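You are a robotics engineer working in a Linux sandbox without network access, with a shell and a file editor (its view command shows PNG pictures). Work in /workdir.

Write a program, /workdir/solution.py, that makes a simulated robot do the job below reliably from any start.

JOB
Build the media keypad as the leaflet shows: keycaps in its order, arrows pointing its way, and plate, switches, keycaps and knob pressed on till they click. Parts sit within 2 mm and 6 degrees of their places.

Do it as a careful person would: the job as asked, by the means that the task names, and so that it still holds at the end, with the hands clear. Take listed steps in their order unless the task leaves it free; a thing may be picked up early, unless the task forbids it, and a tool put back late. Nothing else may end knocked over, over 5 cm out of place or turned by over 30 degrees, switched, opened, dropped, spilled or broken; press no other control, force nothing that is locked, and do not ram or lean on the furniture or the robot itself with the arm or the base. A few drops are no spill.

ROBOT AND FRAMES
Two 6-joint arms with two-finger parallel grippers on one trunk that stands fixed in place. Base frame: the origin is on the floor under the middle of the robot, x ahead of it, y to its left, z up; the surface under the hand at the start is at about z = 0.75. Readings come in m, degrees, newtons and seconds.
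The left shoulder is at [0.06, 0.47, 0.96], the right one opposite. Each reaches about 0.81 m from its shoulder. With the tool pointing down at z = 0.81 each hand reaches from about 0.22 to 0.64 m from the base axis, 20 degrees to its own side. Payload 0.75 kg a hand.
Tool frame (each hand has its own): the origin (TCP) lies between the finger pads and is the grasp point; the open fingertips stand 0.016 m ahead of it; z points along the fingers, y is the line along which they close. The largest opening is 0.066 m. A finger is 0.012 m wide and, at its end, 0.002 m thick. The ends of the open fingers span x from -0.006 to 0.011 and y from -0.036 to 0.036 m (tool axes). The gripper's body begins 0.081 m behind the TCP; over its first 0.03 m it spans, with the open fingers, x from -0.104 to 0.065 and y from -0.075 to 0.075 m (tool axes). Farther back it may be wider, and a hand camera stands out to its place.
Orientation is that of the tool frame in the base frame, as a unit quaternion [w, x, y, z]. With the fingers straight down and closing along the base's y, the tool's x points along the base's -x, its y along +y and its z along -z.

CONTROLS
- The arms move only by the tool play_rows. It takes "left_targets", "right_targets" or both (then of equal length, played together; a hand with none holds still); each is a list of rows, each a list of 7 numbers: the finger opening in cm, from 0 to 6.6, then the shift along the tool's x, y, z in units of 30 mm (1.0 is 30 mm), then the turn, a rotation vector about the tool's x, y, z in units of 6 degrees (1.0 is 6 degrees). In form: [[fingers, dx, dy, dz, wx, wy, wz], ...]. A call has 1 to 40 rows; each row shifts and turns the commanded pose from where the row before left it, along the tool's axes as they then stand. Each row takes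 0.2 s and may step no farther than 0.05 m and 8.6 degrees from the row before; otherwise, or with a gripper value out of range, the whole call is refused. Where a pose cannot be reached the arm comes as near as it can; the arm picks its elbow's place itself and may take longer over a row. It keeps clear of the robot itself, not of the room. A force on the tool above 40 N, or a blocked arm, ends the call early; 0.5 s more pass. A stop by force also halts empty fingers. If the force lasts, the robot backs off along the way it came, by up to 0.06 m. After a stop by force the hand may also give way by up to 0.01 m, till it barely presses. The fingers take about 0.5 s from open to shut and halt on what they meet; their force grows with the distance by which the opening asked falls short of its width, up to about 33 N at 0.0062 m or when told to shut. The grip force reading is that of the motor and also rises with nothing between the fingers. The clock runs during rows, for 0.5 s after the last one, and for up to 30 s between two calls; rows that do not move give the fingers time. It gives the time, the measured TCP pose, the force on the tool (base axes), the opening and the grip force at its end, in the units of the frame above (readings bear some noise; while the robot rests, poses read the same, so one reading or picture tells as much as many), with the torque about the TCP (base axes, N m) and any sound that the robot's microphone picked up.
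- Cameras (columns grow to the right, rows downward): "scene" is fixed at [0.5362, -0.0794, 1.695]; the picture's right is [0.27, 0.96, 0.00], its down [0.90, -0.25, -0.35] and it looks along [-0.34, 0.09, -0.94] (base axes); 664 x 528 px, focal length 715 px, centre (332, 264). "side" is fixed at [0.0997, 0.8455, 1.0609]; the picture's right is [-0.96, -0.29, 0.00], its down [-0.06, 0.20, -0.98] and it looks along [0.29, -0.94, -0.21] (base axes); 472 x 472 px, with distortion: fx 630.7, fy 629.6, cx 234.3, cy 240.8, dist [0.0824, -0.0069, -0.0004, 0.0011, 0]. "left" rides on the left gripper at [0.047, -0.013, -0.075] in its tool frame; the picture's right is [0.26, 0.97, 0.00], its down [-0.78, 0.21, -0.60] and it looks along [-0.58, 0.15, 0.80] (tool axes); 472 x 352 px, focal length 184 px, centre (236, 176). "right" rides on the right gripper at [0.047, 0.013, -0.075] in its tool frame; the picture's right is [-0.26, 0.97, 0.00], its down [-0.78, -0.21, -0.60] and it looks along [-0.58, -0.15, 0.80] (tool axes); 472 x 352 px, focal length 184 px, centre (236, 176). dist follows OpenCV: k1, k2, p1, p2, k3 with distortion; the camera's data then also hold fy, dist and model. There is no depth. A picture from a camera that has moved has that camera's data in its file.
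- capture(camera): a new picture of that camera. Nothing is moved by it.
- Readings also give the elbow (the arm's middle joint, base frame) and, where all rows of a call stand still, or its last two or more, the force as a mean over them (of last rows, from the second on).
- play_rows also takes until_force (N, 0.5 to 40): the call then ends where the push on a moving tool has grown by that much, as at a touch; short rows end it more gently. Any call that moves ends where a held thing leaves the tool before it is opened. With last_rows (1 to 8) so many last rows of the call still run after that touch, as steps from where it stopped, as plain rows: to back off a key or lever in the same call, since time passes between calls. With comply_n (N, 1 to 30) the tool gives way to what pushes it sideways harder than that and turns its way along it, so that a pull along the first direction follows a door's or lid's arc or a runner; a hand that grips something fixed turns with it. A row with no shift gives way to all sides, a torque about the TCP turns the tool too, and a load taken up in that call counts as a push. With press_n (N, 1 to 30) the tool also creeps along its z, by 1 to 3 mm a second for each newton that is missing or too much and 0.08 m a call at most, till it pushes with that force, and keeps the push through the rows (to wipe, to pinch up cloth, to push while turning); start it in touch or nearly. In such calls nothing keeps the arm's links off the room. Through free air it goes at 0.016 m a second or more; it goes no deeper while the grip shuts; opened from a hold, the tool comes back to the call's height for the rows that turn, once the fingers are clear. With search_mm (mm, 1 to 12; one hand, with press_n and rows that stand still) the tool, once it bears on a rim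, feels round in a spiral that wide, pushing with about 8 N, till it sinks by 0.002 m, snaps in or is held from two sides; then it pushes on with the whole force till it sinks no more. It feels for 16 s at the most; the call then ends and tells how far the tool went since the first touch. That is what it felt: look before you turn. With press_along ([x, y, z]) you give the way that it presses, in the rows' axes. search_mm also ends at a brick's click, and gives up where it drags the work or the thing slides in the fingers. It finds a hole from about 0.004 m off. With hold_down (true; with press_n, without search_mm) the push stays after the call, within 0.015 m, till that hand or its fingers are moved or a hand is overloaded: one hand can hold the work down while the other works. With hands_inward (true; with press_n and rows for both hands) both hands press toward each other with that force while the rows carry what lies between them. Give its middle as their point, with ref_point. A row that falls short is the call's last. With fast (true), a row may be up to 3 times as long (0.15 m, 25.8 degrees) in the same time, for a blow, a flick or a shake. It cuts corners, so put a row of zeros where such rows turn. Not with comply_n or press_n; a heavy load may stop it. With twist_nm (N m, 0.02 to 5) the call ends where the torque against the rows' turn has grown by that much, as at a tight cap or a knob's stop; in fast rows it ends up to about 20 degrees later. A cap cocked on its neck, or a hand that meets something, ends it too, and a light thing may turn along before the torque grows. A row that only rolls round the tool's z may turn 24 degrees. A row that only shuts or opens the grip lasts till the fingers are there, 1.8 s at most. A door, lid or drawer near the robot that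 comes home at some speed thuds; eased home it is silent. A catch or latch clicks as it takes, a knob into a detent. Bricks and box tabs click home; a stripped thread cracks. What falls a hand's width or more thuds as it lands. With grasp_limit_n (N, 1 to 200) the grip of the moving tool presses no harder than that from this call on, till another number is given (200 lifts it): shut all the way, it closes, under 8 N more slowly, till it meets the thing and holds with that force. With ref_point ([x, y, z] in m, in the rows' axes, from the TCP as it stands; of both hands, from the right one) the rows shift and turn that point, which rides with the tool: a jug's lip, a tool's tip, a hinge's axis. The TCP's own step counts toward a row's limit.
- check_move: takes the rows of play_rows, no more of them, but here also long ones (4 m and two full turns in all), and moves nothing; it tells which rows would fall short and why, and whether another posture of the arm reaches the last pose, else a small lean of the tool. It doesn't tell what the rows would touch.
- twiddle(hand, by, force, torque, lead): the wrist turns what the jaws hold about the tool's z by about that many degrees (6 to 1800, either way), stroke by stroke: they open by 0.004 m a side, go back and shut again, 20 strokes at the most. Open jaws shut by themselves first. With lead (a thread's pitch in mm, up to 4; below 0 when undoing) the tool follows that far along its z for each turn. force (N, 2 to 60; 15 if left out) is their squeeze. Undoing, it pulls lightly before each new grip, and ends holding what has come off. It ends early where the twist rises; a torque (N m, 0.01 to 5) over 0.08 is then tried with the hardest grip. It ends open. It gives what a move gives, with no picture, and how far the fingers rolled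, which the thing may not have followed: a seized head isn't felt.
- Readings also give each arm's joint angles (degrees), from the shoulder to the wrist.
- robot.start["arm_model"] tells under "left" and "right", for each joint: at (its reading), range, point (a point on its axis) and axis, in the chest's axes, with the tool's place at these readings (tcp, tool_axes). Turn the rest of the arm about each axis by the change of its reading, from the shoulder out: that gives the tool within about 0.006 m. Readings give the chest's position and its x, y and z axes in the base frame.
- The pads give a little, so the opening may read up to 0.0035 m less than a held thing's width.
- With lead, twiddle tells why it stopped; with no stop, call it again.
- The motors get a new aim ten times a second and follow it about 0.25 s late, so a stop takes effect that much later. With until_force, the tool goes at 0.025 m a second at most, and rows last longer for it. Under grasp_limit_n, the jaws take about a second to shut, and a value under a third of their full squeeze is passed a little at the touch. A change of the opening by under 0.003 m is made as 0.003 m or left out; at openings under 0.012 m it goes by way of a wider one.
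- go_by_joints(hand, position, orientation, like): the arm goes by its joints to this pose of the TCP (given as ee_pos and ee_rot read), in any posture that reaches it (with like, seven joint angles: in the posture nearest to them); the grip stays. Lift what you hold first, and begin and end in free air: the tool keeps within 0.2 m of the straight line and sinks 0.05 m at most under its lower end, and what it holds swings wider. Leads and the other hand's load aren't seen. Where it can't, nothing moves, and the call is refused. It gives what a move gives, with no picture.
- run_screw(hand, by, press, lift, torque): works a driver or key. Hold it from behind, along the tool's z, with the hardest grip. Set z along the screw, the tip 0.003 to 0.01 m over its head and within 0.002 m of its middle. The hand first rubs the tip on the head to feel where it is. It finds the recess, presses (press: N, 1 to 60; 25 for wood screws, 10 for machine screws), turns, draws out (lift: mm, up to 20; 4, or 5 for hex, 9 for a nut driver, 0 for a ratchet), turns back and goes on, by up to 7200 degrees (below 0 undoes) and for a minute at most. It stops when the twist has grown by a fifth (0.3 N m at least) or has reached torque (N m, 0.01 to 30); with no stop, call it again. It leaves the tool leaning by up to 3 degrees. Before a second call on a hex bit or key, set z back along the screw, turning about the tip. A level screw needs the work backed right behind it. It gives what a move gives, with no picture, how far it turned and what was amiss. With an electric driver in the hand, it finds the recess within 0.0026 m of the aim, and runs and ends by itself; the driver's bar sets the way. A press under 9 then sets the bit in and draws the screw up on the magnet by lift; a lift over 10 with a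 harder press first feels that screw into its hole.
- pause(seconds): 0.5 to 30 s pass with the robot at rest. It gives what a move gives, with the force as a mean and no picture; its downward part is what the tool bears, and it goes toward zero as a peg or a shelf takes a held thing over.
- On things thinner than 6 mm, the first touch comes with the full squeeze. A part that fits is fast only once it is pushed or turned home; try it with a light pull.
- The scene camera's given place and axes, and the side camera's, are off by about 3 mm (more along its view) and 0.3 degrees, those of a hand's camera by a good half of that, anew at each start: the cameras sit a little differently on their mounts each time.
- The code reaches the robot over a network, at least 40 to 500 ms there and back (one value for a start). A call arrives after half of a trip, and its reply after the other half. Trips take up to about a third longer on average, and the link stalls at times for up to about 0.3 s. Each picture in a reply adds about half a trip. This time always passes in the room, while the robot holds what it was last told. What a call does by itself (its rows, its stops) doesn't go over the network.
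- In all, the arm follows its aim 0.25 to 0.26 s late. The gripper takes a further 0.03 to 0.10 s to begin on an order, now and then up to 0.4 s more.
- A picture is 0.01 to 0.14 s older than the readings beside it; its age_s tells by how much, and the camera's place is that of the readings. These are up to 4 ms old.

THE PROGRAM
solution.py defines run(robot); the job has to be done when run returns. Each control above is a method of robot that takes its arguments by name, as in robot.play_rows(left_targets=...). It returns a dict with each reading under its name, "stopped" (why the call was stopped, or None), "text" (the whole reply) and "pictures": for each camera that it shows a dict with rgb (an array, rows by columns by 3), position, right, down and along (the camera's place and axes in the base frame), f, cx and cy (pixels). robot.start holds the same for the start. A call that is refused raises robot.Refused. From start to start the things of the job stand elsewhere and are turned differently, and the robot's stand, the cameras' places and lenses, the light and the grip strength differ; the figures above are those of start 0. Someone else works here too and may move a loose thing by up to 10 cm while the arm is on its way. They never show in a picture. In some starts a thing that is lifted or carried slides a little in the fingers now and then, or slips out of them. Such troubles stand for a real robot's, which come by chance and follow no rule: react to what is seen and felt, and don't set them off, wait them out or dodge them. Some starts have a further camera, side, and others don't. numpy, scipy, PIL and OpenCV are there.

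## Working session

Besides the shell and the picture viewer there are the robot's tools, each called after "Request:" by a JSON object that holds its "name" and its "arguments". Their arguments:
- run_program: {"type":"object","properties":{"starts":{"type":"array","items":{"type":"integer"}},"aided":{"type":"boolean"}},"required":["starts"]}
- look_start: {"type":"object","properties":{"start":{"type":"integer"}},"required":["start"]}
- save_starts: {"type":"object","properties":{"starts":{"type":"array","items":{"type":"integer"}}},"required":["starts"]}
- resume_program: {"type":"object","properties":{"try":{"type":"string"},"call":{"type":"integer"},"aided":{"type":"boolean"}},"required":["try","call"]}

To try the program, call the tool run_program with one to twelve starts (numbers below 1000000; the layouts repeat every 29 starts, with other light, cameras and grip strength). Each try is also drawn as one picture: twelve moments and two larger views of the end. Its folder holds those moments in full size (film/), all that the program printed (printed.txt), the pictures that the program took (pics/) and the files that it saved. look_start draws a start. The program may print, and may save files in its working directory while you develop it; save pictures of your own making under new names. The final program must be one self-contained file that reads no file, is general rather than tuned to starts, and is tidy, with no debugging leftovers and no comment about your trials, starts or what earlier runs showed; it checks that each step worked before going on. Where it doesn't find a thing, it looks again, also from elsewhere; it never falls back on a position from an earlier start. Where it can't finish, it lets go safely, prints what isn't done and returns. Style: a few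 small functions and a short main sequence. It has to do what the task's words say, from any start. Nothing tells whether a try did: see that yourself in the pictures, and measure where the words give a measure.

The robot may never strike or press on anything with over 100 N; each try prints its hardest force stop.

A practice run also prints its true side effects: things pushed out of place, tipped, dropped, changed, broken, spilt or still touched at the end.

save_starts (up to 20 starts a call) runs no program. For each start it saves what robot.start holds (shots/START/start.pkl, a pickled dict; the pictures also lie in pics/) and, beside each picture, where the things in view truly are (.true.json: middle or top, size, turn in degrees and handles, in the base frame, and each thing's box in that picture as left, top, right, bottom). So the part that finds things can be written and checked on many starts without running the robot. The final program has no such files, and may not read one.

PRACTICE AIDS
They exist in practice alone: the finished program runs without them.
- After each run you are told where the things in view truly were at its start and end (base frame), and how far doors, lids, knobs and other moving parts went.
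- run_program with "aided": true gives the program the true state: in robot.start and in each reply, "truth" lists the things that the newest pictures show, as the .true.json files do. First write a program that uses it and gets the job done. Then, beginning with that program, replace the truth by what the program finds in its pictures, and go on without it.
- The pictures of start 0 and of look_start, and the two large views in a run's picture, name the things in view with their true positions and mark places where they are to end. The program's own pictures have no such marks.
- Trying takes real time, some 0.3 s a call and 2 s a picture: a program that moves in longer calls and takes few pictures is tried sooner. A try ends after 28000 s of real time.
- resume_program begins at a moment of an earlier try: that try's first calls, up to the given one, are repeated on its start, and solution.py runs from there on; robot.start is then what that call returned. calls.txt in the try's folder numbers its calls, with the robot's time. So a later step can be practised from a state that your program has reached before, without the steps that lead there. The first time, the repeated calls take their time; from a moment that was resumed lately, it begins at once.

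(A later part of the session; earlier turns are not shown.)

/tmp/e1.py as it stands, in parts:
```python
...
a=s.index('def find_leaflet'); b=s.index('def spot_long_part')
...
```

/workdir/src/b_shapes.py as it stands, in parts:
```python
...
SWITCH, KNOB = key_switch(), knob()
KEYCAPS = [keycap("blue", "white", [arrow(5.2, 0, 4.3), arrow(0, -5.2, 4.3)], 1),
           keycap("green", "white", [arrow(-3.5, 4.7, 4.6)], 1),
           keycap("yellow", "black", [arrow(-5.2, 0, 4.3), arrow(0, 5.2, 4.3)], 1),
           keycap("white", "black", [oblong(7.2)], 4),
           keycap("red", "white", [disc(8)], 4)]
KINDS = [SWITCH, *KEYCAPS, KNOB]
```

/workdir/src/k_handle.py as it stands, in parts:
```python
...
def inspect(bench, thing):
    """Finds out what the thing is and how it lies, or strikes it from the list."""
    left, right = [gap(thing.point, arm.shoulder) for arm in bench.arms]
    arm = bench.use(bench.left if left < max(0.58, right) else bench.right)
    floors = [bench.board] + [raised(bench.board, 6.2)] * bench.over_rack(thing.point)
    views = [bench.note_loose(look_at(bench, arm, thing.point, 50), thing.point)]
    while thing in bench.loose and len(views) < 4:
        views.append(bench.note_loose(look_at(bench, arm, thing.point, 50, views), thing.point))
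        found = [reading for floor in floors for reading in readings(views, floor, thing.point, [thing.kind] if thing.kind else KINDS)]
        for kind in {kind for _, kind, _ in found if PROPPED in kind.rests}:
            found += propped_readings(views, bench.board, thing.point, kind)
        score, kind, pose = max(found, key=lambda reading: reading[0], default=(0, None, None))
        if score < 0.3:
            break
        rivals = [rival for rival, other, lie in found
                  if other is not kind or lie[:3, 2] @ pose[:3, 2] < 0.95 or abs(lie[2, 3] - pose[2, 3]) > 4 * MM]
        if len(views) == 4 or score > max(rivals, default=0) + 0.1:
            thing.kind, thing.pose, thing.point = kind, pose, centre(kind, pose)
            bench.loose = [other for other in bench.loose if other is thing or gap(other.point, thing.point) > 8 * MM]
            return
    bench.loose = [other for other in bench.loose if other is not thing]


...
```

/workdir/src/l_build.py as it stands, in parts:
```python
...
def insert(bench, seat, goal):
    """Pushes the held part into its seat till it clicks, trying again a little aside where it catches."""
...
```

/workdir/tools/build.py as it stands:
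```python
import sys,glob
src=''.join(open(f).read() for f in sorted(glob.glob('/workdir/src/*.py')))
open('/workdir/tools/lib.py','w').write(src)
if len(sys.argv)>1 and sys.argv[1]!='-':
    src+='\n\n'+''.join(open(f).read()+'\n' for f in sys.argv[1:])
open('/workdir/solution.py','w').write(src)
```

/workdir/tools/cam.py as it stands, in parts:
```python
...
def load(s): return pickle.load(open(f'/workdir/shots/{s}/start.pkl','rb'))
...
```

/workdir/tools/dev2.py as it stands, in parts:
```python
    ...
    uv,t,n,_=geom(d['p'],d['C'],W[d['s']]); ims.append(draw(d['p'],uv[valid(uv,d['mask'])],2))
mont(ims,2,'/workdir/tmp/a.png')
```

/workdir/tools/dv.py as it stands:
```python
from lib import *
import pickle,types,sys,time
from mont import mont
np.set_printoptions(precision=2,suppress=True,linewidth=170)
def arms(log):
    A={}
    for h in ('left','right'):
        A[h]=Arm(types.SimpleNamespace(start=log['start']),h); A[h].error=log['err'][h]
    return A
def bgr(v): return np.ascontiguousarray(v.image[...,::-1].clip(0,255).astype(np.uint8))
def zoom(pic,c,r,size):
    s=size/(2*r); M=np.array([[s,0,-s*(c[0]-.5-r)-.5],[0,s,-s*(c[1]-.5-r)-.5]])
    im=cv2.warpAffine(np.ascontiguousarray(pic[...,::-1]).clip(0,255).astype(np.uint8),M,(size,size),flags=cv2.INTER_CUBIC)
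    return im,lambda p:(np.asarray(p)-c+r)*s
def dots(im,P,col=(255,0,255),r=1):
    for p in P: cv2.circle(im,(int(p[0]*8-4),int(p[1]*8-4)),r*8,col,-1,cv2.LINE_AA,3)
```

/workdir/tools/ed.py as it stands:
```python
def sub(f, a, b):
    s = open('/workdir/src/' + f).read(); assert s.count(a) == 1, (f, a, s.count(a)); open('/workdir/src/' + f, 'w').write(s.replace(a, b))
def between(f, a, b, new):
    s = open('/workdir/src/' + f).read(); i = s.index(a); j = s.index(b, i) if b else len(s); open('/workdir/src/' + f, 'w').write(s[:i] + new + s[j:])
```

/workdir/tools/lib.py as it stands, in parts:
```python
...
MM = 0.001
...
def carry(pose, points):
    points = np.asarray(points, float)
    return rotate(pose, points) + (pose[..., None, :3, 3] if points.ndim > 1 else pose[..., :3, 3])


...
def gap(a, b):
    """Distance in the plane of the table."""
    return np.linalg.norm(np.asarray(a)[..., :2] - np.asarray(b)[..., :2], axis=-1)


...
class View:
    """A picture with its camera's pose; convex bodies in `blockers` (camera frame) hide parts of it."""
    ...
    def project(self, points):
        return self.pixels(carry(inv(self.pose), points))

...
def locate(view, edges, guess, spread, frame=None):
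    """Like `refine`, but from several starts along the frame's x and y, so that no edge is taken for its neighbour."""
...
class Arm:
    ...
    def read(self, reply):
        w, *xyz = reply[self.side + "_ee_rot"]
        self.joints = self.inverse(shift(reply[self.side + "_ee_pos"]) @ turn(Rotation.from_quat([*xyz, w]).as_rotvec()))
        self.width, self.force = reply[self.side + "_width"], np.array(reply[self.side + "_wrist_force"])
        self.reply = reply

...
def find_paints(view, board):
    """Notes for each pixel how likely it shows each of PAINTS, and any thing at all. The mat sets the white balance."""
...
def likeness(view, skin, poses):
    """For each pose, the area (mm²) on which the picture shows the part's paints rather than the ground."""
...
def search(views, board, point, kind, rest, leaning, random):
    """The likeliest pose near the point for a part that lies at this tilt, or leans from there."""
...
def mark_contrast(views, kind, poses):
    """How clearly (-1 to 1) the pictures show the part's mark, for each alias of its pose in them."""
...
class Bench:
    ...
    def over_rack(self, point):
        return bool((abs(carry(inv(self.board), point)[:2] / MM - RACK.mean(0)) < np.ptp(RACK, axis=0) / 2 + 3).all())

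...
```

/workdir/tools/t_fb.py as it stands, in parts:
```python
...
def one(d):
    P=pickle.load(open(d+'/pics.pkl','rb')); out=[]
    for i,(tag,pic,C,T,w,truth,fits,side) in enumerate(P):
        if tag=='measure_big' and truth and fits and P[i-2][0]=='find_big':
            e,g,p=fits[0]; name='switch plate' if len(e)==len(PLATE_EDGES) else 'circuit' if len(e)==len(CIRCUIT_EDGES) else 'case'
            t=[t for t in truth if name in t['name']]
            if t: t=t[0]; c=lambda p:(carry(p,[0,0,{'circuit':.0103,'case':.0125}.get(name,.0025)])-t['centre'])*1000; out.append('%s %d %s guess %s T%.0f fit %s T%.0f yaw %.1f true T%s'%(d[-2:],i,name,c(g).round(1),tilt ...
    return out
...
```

```bash
cd /workdir && cat src/c_view.py; sed -n 1,189p src/d_arm.py
```

```text
# ---------------------------------------------------------------- pictures

def camera_pose(picture):
    axes = np.array([picture["right"], picture["down"], picture["along"]]).T
    return shift(picture["position"]) @ turn(Rotation.from_matrix(axes).as_rotvec())


class View:
    """A picture with its camera's pose; convex bodies in `blockers` (camera frame) hide parts of it."""

    def __init__(self, picture, pose=None, blockers=()):
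        self.pose = camera_pose(picture) if pose is None else pose
        self.focal, self.centre = picture["f"], np.array([picture["cx"], picture["cy"]])
        self.image = cv2.GaussianBlur(picture["rgb"].astype(np.float32), (0, 0), 0.6)
        self.open = np.zeros(self.image.shape[:2], np.float32)
        self.open[3:-3, 3:-3] = 1
        self.changed = None                 # where it differs from an earlier picture of the same camera
        for corners in blockers:
            self.hide(corners)

    def hide(self, corners):
        hull = cv2.convexHull(self.pixels(corners).clip(-9000, 9000).astype(np.int32))
        cv2.fillConvexPoly(self.open, hull, 0)
        cv2.polylines(self.open, [hull], True, 0, 3)

    def covered_by(self, corners):
        """A mask of the pixels that the convex body with these corners (base frame) covers."""
        return cv2.fillConvexPoly(0 * self.open, cv2.convexHull(self.project(corners).clip(-9000, 9000).astype(np.int32)), 1)

    def pixels(self, points):
        return self.centre + self.focal * points[..., :2] / np.maximum(points[..., 2:], 4 * MM)

    def project(self, points):
        return self.pixels(carry(inv(self.pose), points))

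    def hits(self, pixels, z):
        """Where the rays through these pixels meet the level z."""
        rays = rotate(self.pose, np.insert((pixels - self.centre) / self.focal, 2, 1, axis=-1))
        return self.pose[:3, 3] + rays * (z - self.pose[2, 3]) / np.minimum(rays[..., 2:], -0.01)


def sample(image, pixels):
    grid = pixels.reshape(-1, pixels.shape[-2], 2).astype(np.float32) - 0.5
    parts = [cv2.remap(image, grid[i:i + 30000], None, cv2.INTER_LINEAR) for i in range(0, len(grid), 30000)]
    return np.concatenate(parts).reshape(pixels.shape[:-1] + image.shape[2:])


def contrast(change, tints):
    """How strongly a change of colour speaks for an edge; for a tinted edge only the change along its tint counts."""
    return np.where(tints.any(-1), np.maximum((change * tints).sum(-1), 0), np.linalg.norm(change, axis=-1))


def seen_edges(view, edges, placed):
    """The edge points that face the camera and are not hidden, with their pixels, normals and tints."""
    points = carry(placed, edges[:, :3])
    one, other = [(rotate(placed, edges[:, i:i + 3]) * unit(points)).sum(1) < -0.02 for i in (6, 9)]
    pixels = view.pixels(points)
    along = unit(view.pixels(points + 0.1 * MM * rotate(placed, edges[:, 3:6])) - pixels)
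    keep = np.where(edges[:, 12] > 0, one ^ other, one | other) & (sample(view.open, pixels) > 0.99)
    keep = np.flatnonzero(keep)[np.unique(pixels[keep] // 2.5 @ [1, 1000], return_index=True)[1]]
    return edges[keep, :3], pixels[keep], along[keep] @ [[0, 1], [-1, 0]], edges[keep, 13:].astype(np.float32)


def clearness(change, level):
    return np.tanh(5 * change / (level.mean(-1) + 20))


def nearest_edges(view, pixels, normals, tints, reach):
    """How far along each normal the picture has an edge, and how clear (0 to 1) that edge is."""
    steps = np.arange(-reach - 1, reach + 1.01, 0.5)
    line = pixels[:, None] + steps[:, None] * normals[:, None]
    side = 0.7 * (normals @ [[0, 1], [-1, 0]])[:, None]
    profile = (sample(view.image, line + side) + sample(view.image, line - side)) / 2
    slope = contrast(profile[:, 2:] - profile[:, :-2], tints[:, None])
    steps = steps[2:-2]
    before, here, after = slope[:, :-2], slope[:, 1:-1], slope[:, 2:]
    clear = clearness(here, profile[:, 2:-2]) * (here >= np.maximum(before, after))
    clear *= sample(view.open, line[:, 2:-2]) > 0.5
    best = np.arange(len(pixels)), np.argmax(clear * np.exp(-1.2 * (steps / reach) ** 2), 1)
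    bend = np.minimum(before[best] - 2 * here[best] + after[best], -1e-6)
    return steps[best[1]] + np.clip((before[best] - after[best]) / bend, -1, 1) / 4, clear[best] ** 2


def align(sights, place, spread, reaches, start=None):
    """Finds the numbers x (near zero, within about `spread`) that lay model edges on picture edges.

    `sights` lists (view, edges); place(x) gives each one's model-to-camera transform.
    Returns x and the share of the visible edge points that found their edge.
    """
    spread = np.asarray(spread, float)
    x = np.zeros(len(spread)) if start is None else np.array(start)
    for reach in reaches:
        placed = np.array([place(x + step) for step in np.vstack([0 * x, np.diag(spread) * 1e-4])])
        rows = [np.zeros((0, len(x) + 2))]
        for i, (view, edges) in enumerate(sights):
            points, pixels, normals, tints = seen_edges(view, edges, placed[0, i])
            if len(points):
                slopes = ((view.pixels(carry(placed[1:, i], points)) - pixels) * normals).sum(2).T / 1e-4
                rows.append(np.column_stack([slopes, *nearest_edges(view, pixels, normals, tints, reach)]))
        rows = np.vstack(rows)
        slopes, offsets, clear, change = rows[:, :-2], rows[:, -2], rows[:, -1], 0 * x
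        for _ in range(5):
            miss = offsets - slopes @ change
            weighted = slopes.T * clear / (1 + (miss / (0.25 * reach + 0.2)) ** 2) ** 2 / (0.25 * reach + 0.2) ** 2
            change = np.linalg.solve(weighted @ slopes + np.eye(len(x)), weighted @ offsets - x / spread)
        x = x + change * spread
    return x, (clear * np.exp(-(miss / 0.8) ** 2)).sum() / (len(miss) + 10)


def refine(views, edges, guess, spread, reaches=(8, 6, 4, 3, 2, 1.5), frame=None):
    """The pose near `guess` at which the edges fit the pictures; `spread` is in mm and degrees along `frame`."""
    frame = guess if frame is None else frame
    nudged = lambda x: frame @ nudge(x) @ inv(frame) @ guess
    x, quality = align([(view, edges) for view in views], lambda x: [inv(view.pose) @ nudged(x) for view in views],
                       np.multiply(spread, [MM, MM, MM, DEG, DEG, DEG]), reaches)
    return nudged(x), quality


def locate(view, edges, guess, spread, frame=None):
    """Like `refine`, but from several starts along the frame's x and y, so that no edge is taken for its neighbour."""
    frame = guess if frame is None else frame
    steps = np.stack(np.meshgrid(*[np.arange(-2.5, 2.51, 0.5 / size) * size for size in spread[:2]], [0]), -1)[:, :, 0]
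    poses = frame @ shift(steps * MM) @ inv(frame) @ guess
    points, _, normals, tints = seen_edges(view, edges, inv(view.pose) @ guess)
    if len(points) < 10:
        return guess, 0
    pixels = view.project(carry(poses, points))
    one, other = sample(view.image, pixels + 0.8 * normals), sample(view.image, pixels - 0.8 * normals)
    scores = (clearness(contrast(one - other, tints), (one + other) / 2) ** 2).mean(-1).astype(np.float32)
    starts = [poses[peak] for peak in sorted(peaks(scores, 2, 0), key=lambda peak: -scores[peak])[:4]]
    fits = [refine([view], edges, start, spread, (3, 2, 1.5), frame) for start in starts]
    fits.append(refine([view], edges, guess, spread, (6, 4, 3, 2, 1.5), frame))
    way = lambda pose: (inv(frame) @ pose @ inv(guess) @ frame)[:2, 3] / MM / spread[:2]
    return max(fits, key=lambda fit: fit[1] - 0.01 * (way(fit[0]) ** 2).sum())


# ---------------------------------------------------------------- the arms

UPPER_ARM, FOREARM, HAND = np.array([0.0595, 0, 0.3]), 0.3, 0.1997
LOWEST = np.array([-170, -100, 28, -120, 14, -170]) * DEG
HIGHEST = np.array([170, 66, 170, 120, 122, 170]) * DEG
SAG = np.array([0, -0.95, -0.55, 0, 0, 0]) * DEG
FRICTION = np.array([0.28, 0.62, 0.36, 0.13, 0.1, 0.28]) * DEG
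USUAL_LEAD = np.array([SAG - FRICTION, SAG + FRICTION])     # of the aim, for joints that turn down and up
STIFFNESS = np.array([43, 265, 227, 10.4, 37.1, 10.4])
FINGERTIP = np.array([3.5, 0, 16]) * MM
ERROR_SPREAD = np.r_[np.array([1, 1, 1, 2.5, 2.5, 3]) * DEG, [2 * MM] * 3, [0.15 * DEG] * 3, 6 * MM, 6 * MM, 2 * MM]


def finger_corners(side, width):
    """The corners of one finger in the tool frame."""
    profile = [(-1.5, 0, 16), (8.5, 0, 16), (-1.5, 2.5, 16), (8.5, 2.5, 16), (-22, 5, -40), (31, 5, -36),
               (-20, 31, -42), (21, 28, -38), (-22, 5, -80), (24, 5, -80), (-22, 33, -80), (33, 33, -55)]
    return (np.array(profile) * MM + [0, width / 2, 0]) * [1, side, 1]


def rows_needed(poses):
    """Into how many rows the way through these evenly spaced poses has to be split."""
    steps = inv(poses[:-1]) @ poses[1:]
    sizes = np.linalg.norm(steps[:, :3, 3], axis=1) / (45 * MM), np.linalg.norm(rotation_vector(steps), axis=1) / (8 * DEG)
    return int(np.max(sizes) * len(steps)) + 1


class Arm:
    """One arm. Its poses are true ones: the readings corrected by the errors that `calibrate` finds."""

    def __init__(self, robot, side):
        self.robot, self.side = robot, side
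        model = robot.start["arm_model"][side]
        self.shoulder = np.add(model["point"][1], robot.start["chest position"])
        self.handed = np.sign(model["axis"][0][2])
        self.error = np.zeros(15)           # joint offsets, camera mount, shift against the board
        self.lead = USUAL_LEAD
        self.read(robot.start)
        self.aim, self.grip, self.clicks = self.joints.copy(), self.width, 0
        self.part, self.held, self.span = None, None, 0     # what is in the hand, its pose there, and its width
        self.shunned = []                   # poses of grasps that were begun and did not succeed
        self.mount = inv(self.forward(self.joints)) @ camera_pose(robot.start["pictures"][side])

    def forward(self, q):
        a = np.moveaxis(q, -1, 0)
        return (shift(self.shoulder) @ about(Z, a[0]) @ about(Y, a[1]) @ shift(UPPER_ARM) @ about(Y, a[2])
                @ shift(FOREARM * Z) @ about(Z, a[3]) @ about(Y, a[4]) @ shift(HAND * Z) @ about(Z, a[5]))

    def inverse(self, pose):
        x, y, z = np.moveaxis(pose[..., :3, 3] - HAND * pose[..., :3, 2] - self.shoulder, -1, 0)
        upper, crank = np.linalg.norm(UPPER_ARM), np.arctan2(UPPER_ARM[0], UPPER_ARM[2])
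        bend = np.arccos(np.clip((x * x + y * y + z * z - upper ** 2 - FOREARM ** 2) / (2 * upper * FOREARM), -1, 1))
        swing = np.arctan2(y, x)
        pitch = np.arctan2(np.hypot(x, y), z) - np.arctan2(FOREARM * np.sin(bend), upper + FOREARM * np.cos(bend))
        wrist = about(Y, -pitch - bend) @ about(Z, -swing) @ pose
        return np.stack([swing, pitch - crank, bend + crank, np.arctan2(wrist[..., 1, 2], wrist[..., 0, 2]),
                         tilt_of(wrist), np.arctan2(wrist[..., 2, 1], -wrist[..., 2, 0])], -1)

    def true_pose(self, q, error=None):
        error = self.error if error is None else error
        return shift(error[12:]) @ self.forward(q + error[:6])

    def true_mount(self, error=None):
        error = self.error if error is None else error
        return shift(error[6:9]) @ self.mount @ turn(error[9:12])

    def joints_for(self, pose):
        return self.inverse(shift(-self.error[12:]) @ pose) - self.error[:6]

    def reaches(self, pose):
        q = self.joints_for(pose)
        return ((q > LOWEST) & (q < HIGHEST)).all(-1)

    @property
    def pose(self):
        return self.true_pose(self.joints)

    def read(self, reply):
        w, *xyz = reply[self.side + "_ee_rot"]
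        self.joints = self.inverse(shift(reply[self.side + "_ee_pos"]) @ turn(Rotation.from_quat([*xyz, w]).as_rotvec()))
        self.width, self.force = reply[self.side + "_width"], np.array(reply[self.side + "_wrist_force"])
        self.reply = reply

    def snap(self):
        """A picture of the hand camera, and the joints at which it was taken."""
        picture = self.robot.capture(camera=self.side)["pictures"][self.side]
        return picture, self.joints

    def view(self, picture, q):
        fingers = [carry(inv(self.true_mount()), finger_corners(side, self.width)) for side in (-1, 1)]
        return View(picture, self.true_pose(q) @ self.true_mount(), fingers)

    def look(self):
        return self.view(*self.snap())

    def aim_for(self, q, sense=0):
        """The aim that brings the joints to q against weight and friction, when they turn in this sense (-1 to 1)."""
        reach = gap(backed(self.forward(q), HAND / MM)[..., :3, 3], self.shoulder)
        load = 1 + np.multiply.outer((reach - 0.4) / 0.55, [0, 1, 1, 0, 0, 0])
        return q + load * (self.lead.mean(0) + sense * (self.lead[1] - self.lead[0]) / 2)

    def order(self, control, aim, **arguments):
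        """Calls one of the robot's controls that leaves the joints with this aim."""
        try:
            reply = control(**arguments)
        except self.robot.Refused as refusal:
            raise Declined(f"the {self.side} arm refused a move: {refusal}")
        self.read(reply)
        sounds = reply["text"].partition("heard")[2]
        self.clicks += ("snap" in sounds or "click" in sounds) - ("pop" in sounds)      # a part pops as it comes off again
        self.aim = self.joints if reply["stopped"] else aim
        if reply["stopped"]:
            raise Stopped(f"the {self.side} arm was stopped: {reply['stopped']}")

    def swing(self, q):
        """Goes to these joint angles, all joints together."""
        aim = self.aim_for(q)
        pose, d = self.forward(aim), aim / DEG * [self.handed, 1, 1, self.handed, 1, self.handed]
        *xyz, w = Rotation.from_matrix(pose[:3, :3]).as_quat()
        try:
            self.order(self.robot.go_by_joints, aim, hand=self.side, position=pose[:3, 3].tolist(), orientation=[w, *xyz],
                       like=[*d[:2], 0, *d[2:]])
        except Declined:
            self.play([aim])

    def play(self, aims):
        """Plays rows through these joint aims, with more rows between those that lie far apart."""
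        path = [self.aim]
        for aim in aims:
            path += list(np.linspace(path[-1], aim, rows_needed(self.forward(np.linspace(path[-1], aim, 9))) + 1)[1:])
        for first in range(0, len(path) - 1, 40):
            poses = self.forward(np.array(path[first:first + 41]))
            steps = inv(poses[:-1]) @ poses[1:]
            rows = np.c_[np.full(len(steps), min(self.grip * 100, 6.6)), steps[:, :3, 3] / 0.03, rotation_vector(steps) / (6 * DEG)]
            self.order(self.robot.play_rows, path[first + len(steps)], **{self.side + "_targets": rows.tolist()})

    def slide(self, goal, step=15 * MM):
        """Goes straight to the goal."""
        start = self.pose
        swivel, way = rotation_vector(goal @ inv(start)), goal[:3, 3] - start[:3, 3]
        count = int(np.clip(np.ceil(max(np.linalg.norm(way) / step, np.linalg.norm(swivel) / (6 * DEG))), 1, 39))
        share = np.linspace(0, 1, count + 1)[:, None]
        path = self.joints_for(moved_to(turn(share * swivel) @ start, start[:3, 3] + share * way))
        self.play(self.aim_for(path[1:], np.clip(np.diff(path, axis=0) * count / (0.1 * DEG), -1, 1)))

    def settle(self, goal, onward, within=0.7 * MM):
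        """Comes to rest at the goal with each joint turning as it will on its way onward, and learns from each miss."""
        q = self.joints_for(goal)
        way = self.joints_for(moved_to(goal, goal[:3, 3] + 4.5 * MM * onward)) - q
        sense = np.sign(way + np.array([1, 0, 0, 1, 0, 1]) * 0.1 * DEG)
        back, clicks = q - 0.7 * way - sense * 0.25 * DEG, self.clicks
        for gain in (0.65, 0.5, 0.4, 0.3, 0.3, 0.3, 0.3, 0.3, 0.3):
            self.play([self.aim_for(back, -1.3 * sense)] * 2 + list(self.aim_for(np.linspace(back, q, 4)[1:], sense)))
            lead = self.lead + gain * np.clip(q - self.joints, -DEG, DEG) * np.where([sense < 0, sense > 0], 1, 0.3)
            self.lead = np.clip(lead, USUAL_LEAD - 1.5 * DEG, USUAL_LEAD + 1.5 * DEG)
            miss = (goal - self.pose)[:3, 3]
            if self.clicks > clicks or np.linalg.norm(miss - 0.7 * (miss @ onward) * onward) < within:
                break

    def push(self, rest, force, rows=4):
        """Aims the soft joints past `rest` so that the fingertips press straight down with this force."""
        tips = carry(self.true_pose(rest + np.vstack([np.zeros(6), np.eye(6) * 1e-4])), FINGERTIP)
        aim = self.aim_for(rest) - force * (tips[1:, 2] - tips[0, 2]) / 1e-4 / STIFFNESS
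        self.play(np.linspace(self.aim, aim, rows + 1)[1:])

    def set_grip(self, width):
        self.grip = width
        self.play([self.aim])

    def holds(self):
        return self.part is not None and self.span - 3.6 < self.width / MM < self.span + 1.5

    def check_hold(self):
        if not self.holds():
            raise Trouble(f"the {self.part.name} is not in the {self.side} hand as it should be")

    def take(self, part, pose, width, middle):
        """Shuts the fingers on a bit of the part that lies at this pose; they centre that bit between them."""
        self.set_grip(0)
        held = inv(self.pose) @ pose
        self.part, self.held, self.span = part, shift(-carry(held, middle) * Y) @ held, width
        self.check_hold()
        self.shunned.pop()

    def release(self):
        self.part = None
        self.set_grip((self.span + 11) * MM)
```

```bash
cd /workdir/tools && python3 - <<'E'
import sys
sys.path.insert(0,'/workdir/tools')
from ed import *
sub('k_handle.py','''        if score < 0.3:
            break
''','''        pocket = kind is WHITE_KEYCAP and bench.over_rack(thing.point)      # an empty pocket of the rack looks a little like it
        if score < (0.38 + 0.15 * abs(pose[2, 2]) if pocket else 0.3):
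            break
''')
sub('b_shapes.py','KINDS = [SWITCH, *KEYCAPS, KNOB]','WHITE_KEYCAP, KINDS = KEYCAPS[3], [SWITCH, *KEYCAPS, KNOB]')
E
cd /workdir; python3 tools/build.py >/dev/null; cat > tools/t_seat.py <<'E'
from dv import *
import glob
rows=[]
for f in sorted(glob.glob('/workdir/runs/100_start*/seats.pkl')):
    for n,S in enumerate(pickle.load(open(f,'rb'))):
        v=View(S['pic'],S['pose']); v.open=S['open'].astype(np.float32); kind=KINDS[S['kind']]; seat=S['seat']; kp=S['keypad']
        place=locate(v,S['edges'],kp,(2,2,2,.4,.4,1),kp@seat)[0]@seat
        pose,q=locate(v,kind.edges,place,(2,2,.3,1,1,2))
        g=gap(pose[:3,3],place[:3,3])/MM
        mc=mark_contrast([v],kind,[pose])[0]; mc0=mark_contrast([v],kind,[place])[0]
        find_paints(v,S['board'])
        top=kind.skin[kind.skin[:,5]>0.5]
        lk=likeness(v,kind.skin,pose[None])[0]; 
        rows.append((kind.name,S['tag'],f.split('/')[3][-3:],n,q,g,mc,mc0,lk,v,place,pose))
pickle.dump([r[:9] for r in rows],open('/workdir/tmp/seatrows.pkl','wb'))
for r in sorted(rows,key=lambda r:(r[0],r[1],r[4])):
    if r[0]!='switch' or r[1]!='click' or r[4]<.5: print('%-14s %-12s %s %2d q%.2f g%.1f mc%.2f mc0 %.2f lk%.0f'%r[:9])
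ims=[]
for r in sorted(rows,key=lambda r:(r[1],r[0],r[4])):
    if r[1]!='click':
        v=r[9]; c=v.project(carry(r[10],np.array([0,0,.008])))
        im,f=zoom(v.image,c,55,160); cv2.putText(im,'%s %d %s'%(r[2],r[3],r[1][:8]),(2,12),0,.4,(0,255,255),1); cv2.putText(im,'q%.2f mc%.2f'%(r[4],r[6]),(2,155),0,.4,(0,255,255),1); ims.append(im)
while len(ims)%8: ims.append(0*ims[0])
cv2.imwrite('/workdir/tmp/a.png',np.vstack([np.hstack(ims[i:i+8]) for i in range(0,len(ims),8)]))
E
cd tools; python3 t_seat.py
```

```text
blue keycap    click        504  7 q0.62 g0.3 mc0.49 mc0 0.48 lk326
blue keycap    click        502  8 q0.70 g0.2 mc0.46 mc0 0.47 lk323
blue keycap    click        510  5 q0.71 g0.4 mc0.37 mc0 0.38 lk316
blue keycap    click        506  5 q0.75 g0.2 mc0.42 mc0 0.42 lk326
blue keycap    click        505  6 q0.75 g0.3 mc0.44 mc0 0.44 lk322
blue keycap    click        509  6 q0.79 g0.3 mc0.43 mc0 0.45 lk301
blue keycap    fake         502  6 q0.28 g0.9 mc-0.45 mc0 -0.44 lk140
blue keycap    fake         505  5 q0.32 g1.0 mc-0.47 mc0 -0.49 lk15
blue keycap    fake         509  5 q0.33 g3.1 mc-0.38 mc0 -0.46 lk28
blue keycap    pressed      501  7 q0.63 g0.5 mc0.20 mc0 0.20 lk252
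blue keycap    pressed      503  5 q0.67 g0.7 mc0.20 mc0 0.22 lk246
blue keycap    silent False 502  7 q0.37 g1.5 mc-0.18 mc0 -0.19 lk13
blue keycap    silent True  507  6 q0.57 g0.7 mc0.42 mc0 0.34 lk306
green keycap   click        509  7 q0.54 g0.1 mc0.49 mc0 0.49 lk306
green keycap   click        504  8 q0.60 g0.4 mc0.48 mc0 0.47 lk274
green keycap   click        501  8 q0.65 g0.4 mc0.46 mc0 0.46 lk253
green keycap   click        503  8 q0.66 g0.7 mc0.43 mc0 0.43 lk214
green keycap   click        502  9 q0.66 g0.1 mc0.47 mc0 0.48 lk291
green keycap   click        505  7 q0.69 g0.1 mc0.46 mc0 0.46 lk276
green keycap   click        510  8 q0.71 g0.1 mc0.46 mc0 0.46 lk274
green keycap   click        506  8 q0.71 g0.6 mc0.41 mc0 0.40 lk253
green keycap   fake         503  6 q0.23 g1.2 mc-0.42 mc0 -0.41 lk133
green keycap   fake         506  6 q0.39 g2.0 mc-0.35 mc0 -0.33 lk127
green keycap   fake         510  6 q0.39 g1.3 mc-0.36 mc0 -0.40 lk140
green keycap   silent False 503  7 q0.30 g1.0 mc-0.32 mc0 -0.35 lk16
green keycap   silent False 506  7 q0.36 g1.9 mc-0.13 mc0 -0.19 lk10
green keycap   silent False 510  7 q0.38 g0.9 mc-0.12 mc0 -0.14 lk14
green keycap   silent True  507  7 q0.55 g0.5 mc0.21 mc0 0.19 lk182
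knob           click        504 13 q0.41 g0.6 mc0.00 mc0 0.00 lk300
knob           click        503 13 q0.55 g0.3 mc0.00 mc0 0.00 lk246
knob           click        510 14 q0.60 g0.6 mc0.00 mc0 0.00 lk261
knob           click        506 14 q0.64 g0.5 mc0.00 mc0 0.00 lk297
knob           click        502 14 q0.67 g0.2 mc0.00 mc0 0.00 lk309
knob           fake         507 14 q0.20 g2.2 mc0.00 mc0 0.00 lk-16
knob           fake         503 12 q0.20 g2.0 mc0.00 mc0 0.00 lk-26
knob           fake         510 12 q0.24 g1.7 mc0.00 mc0 0.00 lk127
knob           silent False 510 13 q0.21 g2.2 mc0.00 mc0 0.00 lk-23
red keycap     click        506 13 q0.59 g0.2 mc0.48 mc0 0.49 lk270
red keycap     click        503 11 q0.60 g0.3 mc0.49 mc0 0.49 lk287
red keycap     click        510 11 q0.61 g0.2 mc0.38 mc0 0.39 lk260
red keycap     click        502 13 q0.62 g0.1 mc0.46 mc0 0.47 lk276
red keycap     click        504 12 q0.67 g0.3 mc0.48 mc0 0.49 lk288
red keycap     fake         509 10 q0.23 g0.8 mc-0.05 mc0 -0.14 lk24
red keycap     fake         506 11 q0.33 g1.0 mc-0.35 mc0 -0.35 lk146
red keycap     fake         502 12 q0.39 g3.3 mc-0.48 mc0 -0.41 lk18
red keycap     silent False 506 12 q0.28 g0.6 mc-0.14 mc0 -0.17 lk17
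red keycap     silent False 507 12 q0.30 g3.3 mc-0.13 mc0 -0.08 lk15
red keycap     silent False 509 16 q0.32 g1.1 mc-0.33 mc0 -0.40 lk24
red keycap     silent False 509 11 q0.33 g0.8 mc-0.17 mc0 -0.17 lk22
red keycap     silent False 509 15 q0.34 g1.1 mc-0.36 mc0 -0.42 lk26
red keycap     silent False 509 14 q0.36 g1.0 mc-0.09 mc0 -0.17 lk28
red keycap     silent False 509 17 q0.36 g3.7 mc-0.34 mc0 -0.10 lk7
red keycap     silent False 509 12 q0.36 g1.1 mc-0.05 mc0 -0.12 lk22
red keycap     silent False 509 13 q0.38 g1.1 mc0.02 mc0 -0.07 lk28
red keycap     silent True  507 13 q0.62 g0.8 mc0.32 mc0 0.26 lk250
switch         fake         501  0 q0.22 g1.5 mc0.52 mc0 0.45 lk241
switch         fake         504  0 q0.28 g1.2 mc0.53 mc0 0.51 lk236
switch         fake         508  0 q0.29 g1.0 mc-0.38 mc0 -0.36 lk75
switch         pressed      510  2 q0.48 g0.1 mc0.26 mc0 0.26 lk197
switch         pressed      502  1 q0.49 g0.7 mc0.09 mc0 0.12 lk156
switch         pressed      504  2 q0.49 g0.3 mc0.13 mc0 0.15 lk167
switch         pressed      503  0 q0.49 g0.1 mc0.20 mc0 0.20 lk173
switch         pressed      504  3 q0.51 g0.1 mc0.14 mc0 0.14 lk170
switch         pressed      504  6 q0.53 g0.1 mc0.17 mc0 0.16 lk179
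switch         pressed      509  4 q0.55 g0.1 mc0.18 mc0 0.18 lk176
switch         pressed      506  0 q0.58 g0.1 mc0.06 mc0 0.06 lk123
switch         pressed      510  0 q0.61 g0.2 mc0.16 mc0 0.17 lk179
switch         pressed      505  1 q0.63 g0.1 mc0.27 mc0 0.26 lk191
switch         pressed      509  3 q0.63 g0.1 mc0.08 mc0 0.08 lk149
switch         pressed      503  4 q0.65 g0.1 mc0.19 mc0 0.19 lk182
switch         pressed      510  1 q0.66 g0.1 mc0.08 mc0 0.08 lk162
switch         pressed      505  4 q0.66 g0.0 mc0.24 mc0 0.24 lk189
switch         pressed      501  3 q0.66 g0.1 mc0.10 mc0 0.10 lk162
switch         pressed      506  3 q0.66 g0.0 mc0.05 mc0 0.05 lk126
switch         pressed      510  3 q0.70 g0.1 mc0.10 mc0 0.10 lk168
switch         silent False 508  4 q0.38 g1.1 mc-0.04 mc0 -0.07 lk11
switch         silent False 508  3 q0.39 g1.2 mc-0.07 mc0 -0.11 lk16
switch         silent False 501  1 q0.40 g1.1 mc-0.12 mc0 -0.17 lk12
switch         silent False 508  1 q0.41 g1.2 mc-0.08 mc0 -0.12 lk17
switch         silent False 508  5 q0.42 g1.1 mc-0.14 mc0 -0.19 lk20
switch         silent False 504  1 q0.43 g1.1 mc-0.10 mc0 -0.16 lk2
switch         silent False 508  2 q0.44 g1.2 mc-0.17 mc0 -0.23 lk26
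switch         silent False 508  6 q0.44 g1.2 mc-0.13 mc0 -0.19 lk15
switch         silent False 507  3 q0.50 g0.3 mc0.41 mc0 0.40 lk217
switch         silent False 502  0 q0.50 g0.8 mc0.18 mc0 -0.03 lk198
switch         silent True  507  1 q0.47 g0.4 mc0.40 mc0 0.38 lk213
switch         silent True  507  0 q0.49 g0.3 mc0.10 mc0 0.10 lk155
switch         silent True  507  5 q0.50 g0.3 mc0.46 mc0 0.45 lk222
switch         silent True  507  4 q0.53 g0.4 mc0.09 mc0 0.09 lk154
switch         silent True  507  2 q0.54 g0.3 mc0.09 mc0 0.09 lk152
white keycap   click        510 10 q0.52 g0.2 mc0.52 mc0 0.52 lk296
white keycap   click        504 11 q0.52 g0.2 mc0.54 mc0 0.54 lk216
white keycap   click        503 10 q0.58 g0.1 mc0.48 mc0 0.48 lk199
white keycap   click        509  9 q0.62 g0.3 mc0.54 mc0 0.54 lk289
white keycap   click        506 10 q0.63 g0.2 mc0.54 mc0 0.54 lk295
white keycap   click        502 11 q0.65 g0.2 mc0.54 mc0 0.54 lk301
white keycap   fake         505  9 q0.30 g2.7 mc-0.16 mc0 -0.39 lk168
white keycap   fake         501 10 q0.33 g1.0 mc-0.34 mc0 -0.34 lk213
white keycap   silent True  507 11 q0.64 g0.6 mc0.20 mc0 0.19 lk126
yellow keycap  click        504 10 q0.58 g0.1 mc0.53 mc0 0.53 lk285
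yellow keycap  click        501  9 q0.59 g0.1 mc0.49 mc0 0.49 lk260
yellow keycap  click        510  9 q0.61 g0.1 mc0.49 mc0 0.49 lk283
yellow keycap  click        509  8 q0.64 g0.1 mc0.53 mc0 0.53 lk299
yellow keycap  click        505  8 q0.66 g0.3 mc0.50 mc0 0.50 lk245
yellow keycap  click        503  9 q0.69 g0.4 mc0.47 mc0 0.47 lk232
yellow keycap  click        506  9 q0.74 g0.5 mc0.54 mc0 0.54 lk254
yellow keycap  click        502 10 q0.74 g0.3 mc0.53 mc0 0.53 lk274
yellow keycap  fake         507  8 q0.25 g3.9 mc-0.52 mc0 -0.42 lk168
yellow keycap  fake         504  9 q0.30 g1.0 mc-0.44 mc0 -0.46 lk-6
yellow keycap  silent False 507  9 q0.30 g3.3 mc-0.15 mc0 -0.25 lk-1
yellow keycap  silent True  507 10 q0.59 g0.2 mc0.22 mc0 0.23 lk205
```

View /workdir/tmp/a.png

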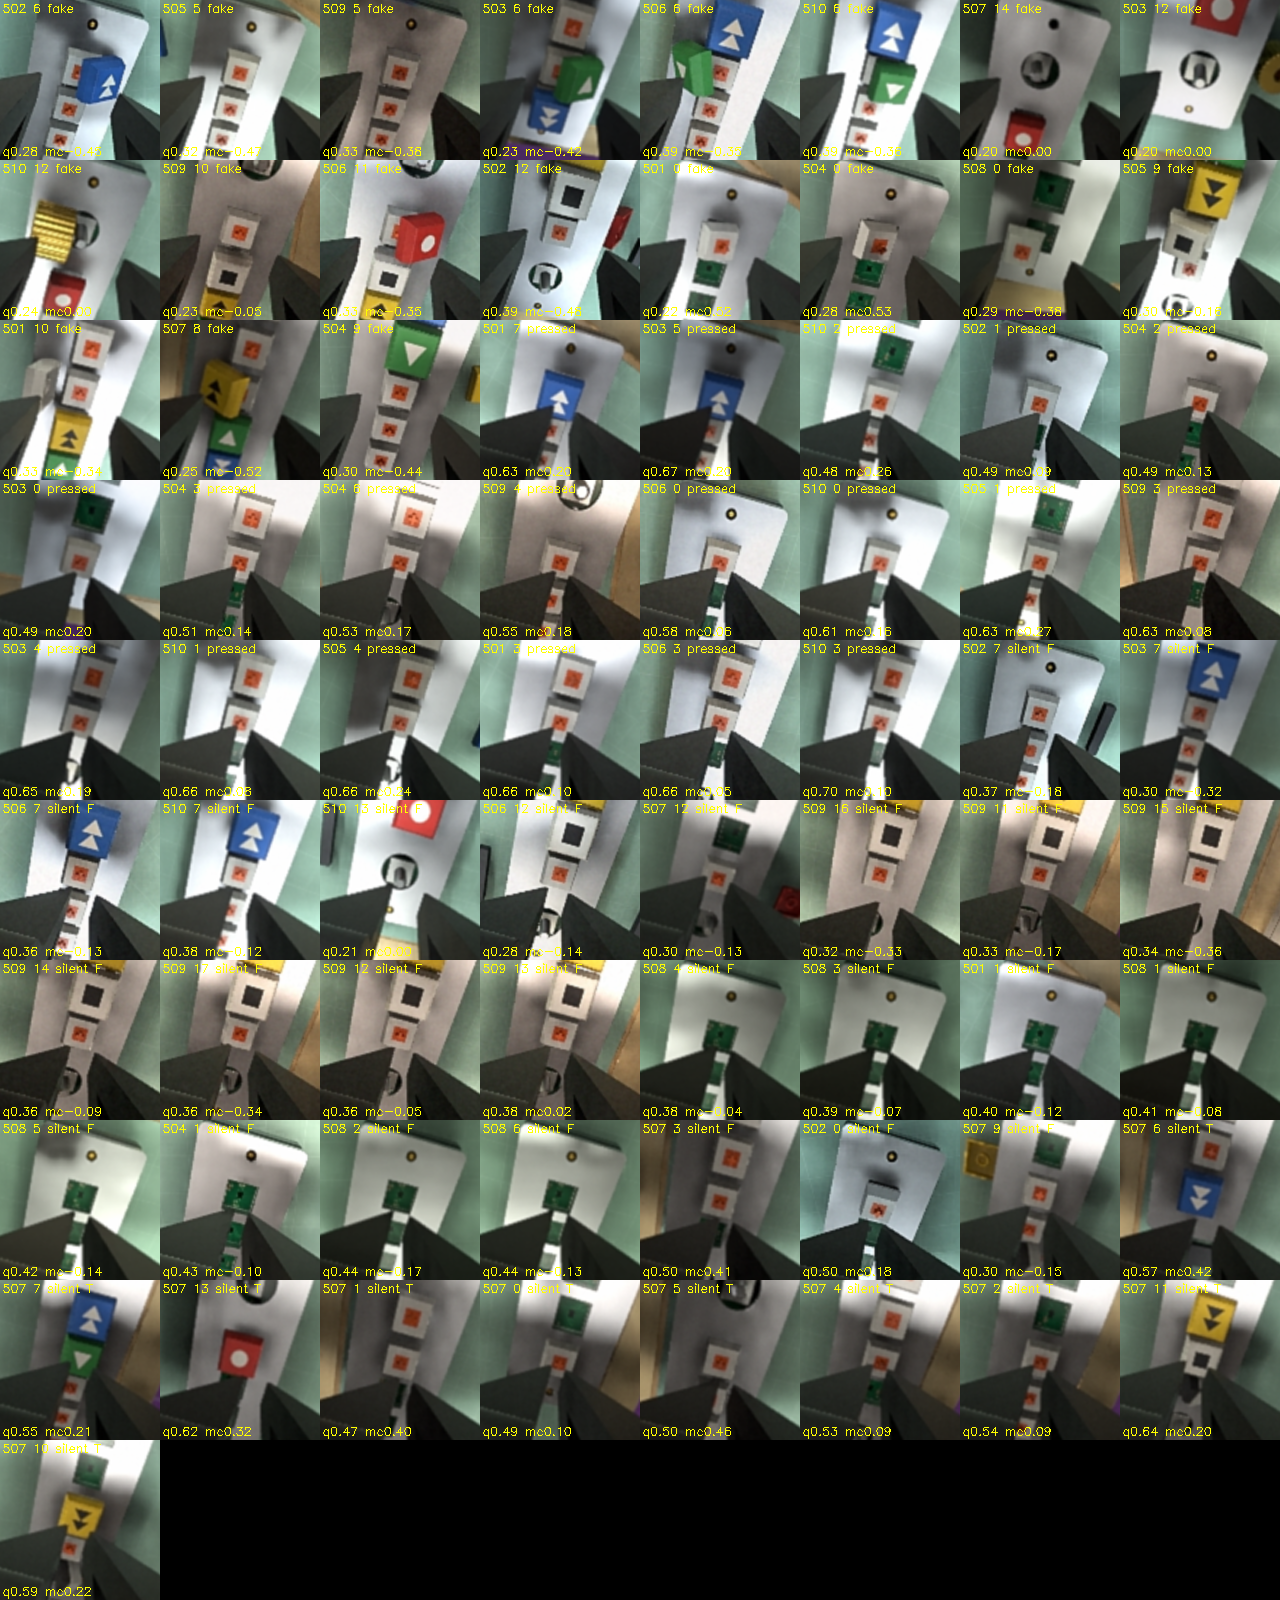

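```bash
cd /workdir && python3 - <<'E'
import glob,re,collections
import numpy as np
R=collections.defaultdict(list)
for f in sorted(glob.glob('runs/09[3-9]*/out.txt')):
    L=open(f).read().split('\n')
    for i,l in enumerate(L):
        m=re.match(r'\s+> sits_true #\d+ t\d+\s+(.*?) ([\d.]+)$',l)
        if m:
            q=[re.search(r'q([\d.]+) \[(.*?)\]',x) for x in L[i+1:i+3]]
            fake=any('FAKE' in x for x in L[max(0,i-14):i])
            if q[1]: R[m[1],m[2],fake].append(float(q[1][1]))
for k in sorted(R): print(k,len(R[k]),sorted(R[k])[:10], sorted(R[k])[-2:])
E
```

```text
('blue keycap', '0.500', False) 21 [0.51, 0.52, 0.59, 0.6, 0.61, 0.61, 0.65, 0.65, 0.66, 0.68] [0.73, 0.77]
('blue keycap', '0.500', True) 3 [0.28, 0.29, 0.37] [0.29, 0.37]
('green keycap', '0.500', False) 21 [0.49, 0.53, 0.54, 0.54, 0.57, 0.58, 0.61, 0.65, 0.66, 0.68] [0.73, 0.75]
('green keycap', '0.500', True) 3 [0.3, 0.31, 0.37] [0.31, 0.37]
('knob', '0.500', False) 14 [0.34, 0.34, 0.4, 0.49, 0.51, 0.52, 0.53, 0.54, 0.55, 0.55] [0.6, 0.6]
('knob', '0.500', True) 3 [0.2, 0.28, 0.47] [0.28, 0.47]
('red keycap', '0.500', False) 19 [0.51, 0.54, 0.55, 0.57, 0.59, 0.6, 0.61, 0.61, 0.63, 0.63] [0.69, 0.7]
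('red keycap', '0.500', True) 4 [0.31, 0.32, 0.32, 0.42] [0.32, 0.42]
('switch', '0.500', False) 73 [0.39, 0.48, 0.5, 0.51, 0.52, 0.52, 0.53, 0.53, 0.53, 0.54] [0.73, 0.74]
('switch', '0.500', True) 4 [0.25, 0.43, 0.43, 0.46] [0.43, 0.46]
('white keycap', '0.500', False) 19 [0.45, 0.46, 0.48, 0.51, 0.53, 0.53, 0.53, 0.54, 0.54, 0.54] [0.6, 0.67]
('white keycap', '0.500', True) 3 [0.36, 0.38, 0.52] [0.38, 0.52]
('yellow keycap', '0.500', False) 20 [0.5, 0.52, 0.58, 0.6, 0.61, 0.62, 0.63, 0.63, 0.64, 0.64] [0.7, 0.71]
('yellow keycap', '0.500', True) 3 [0.35, 0.36, 0.72] [0.36, 0.72]
```

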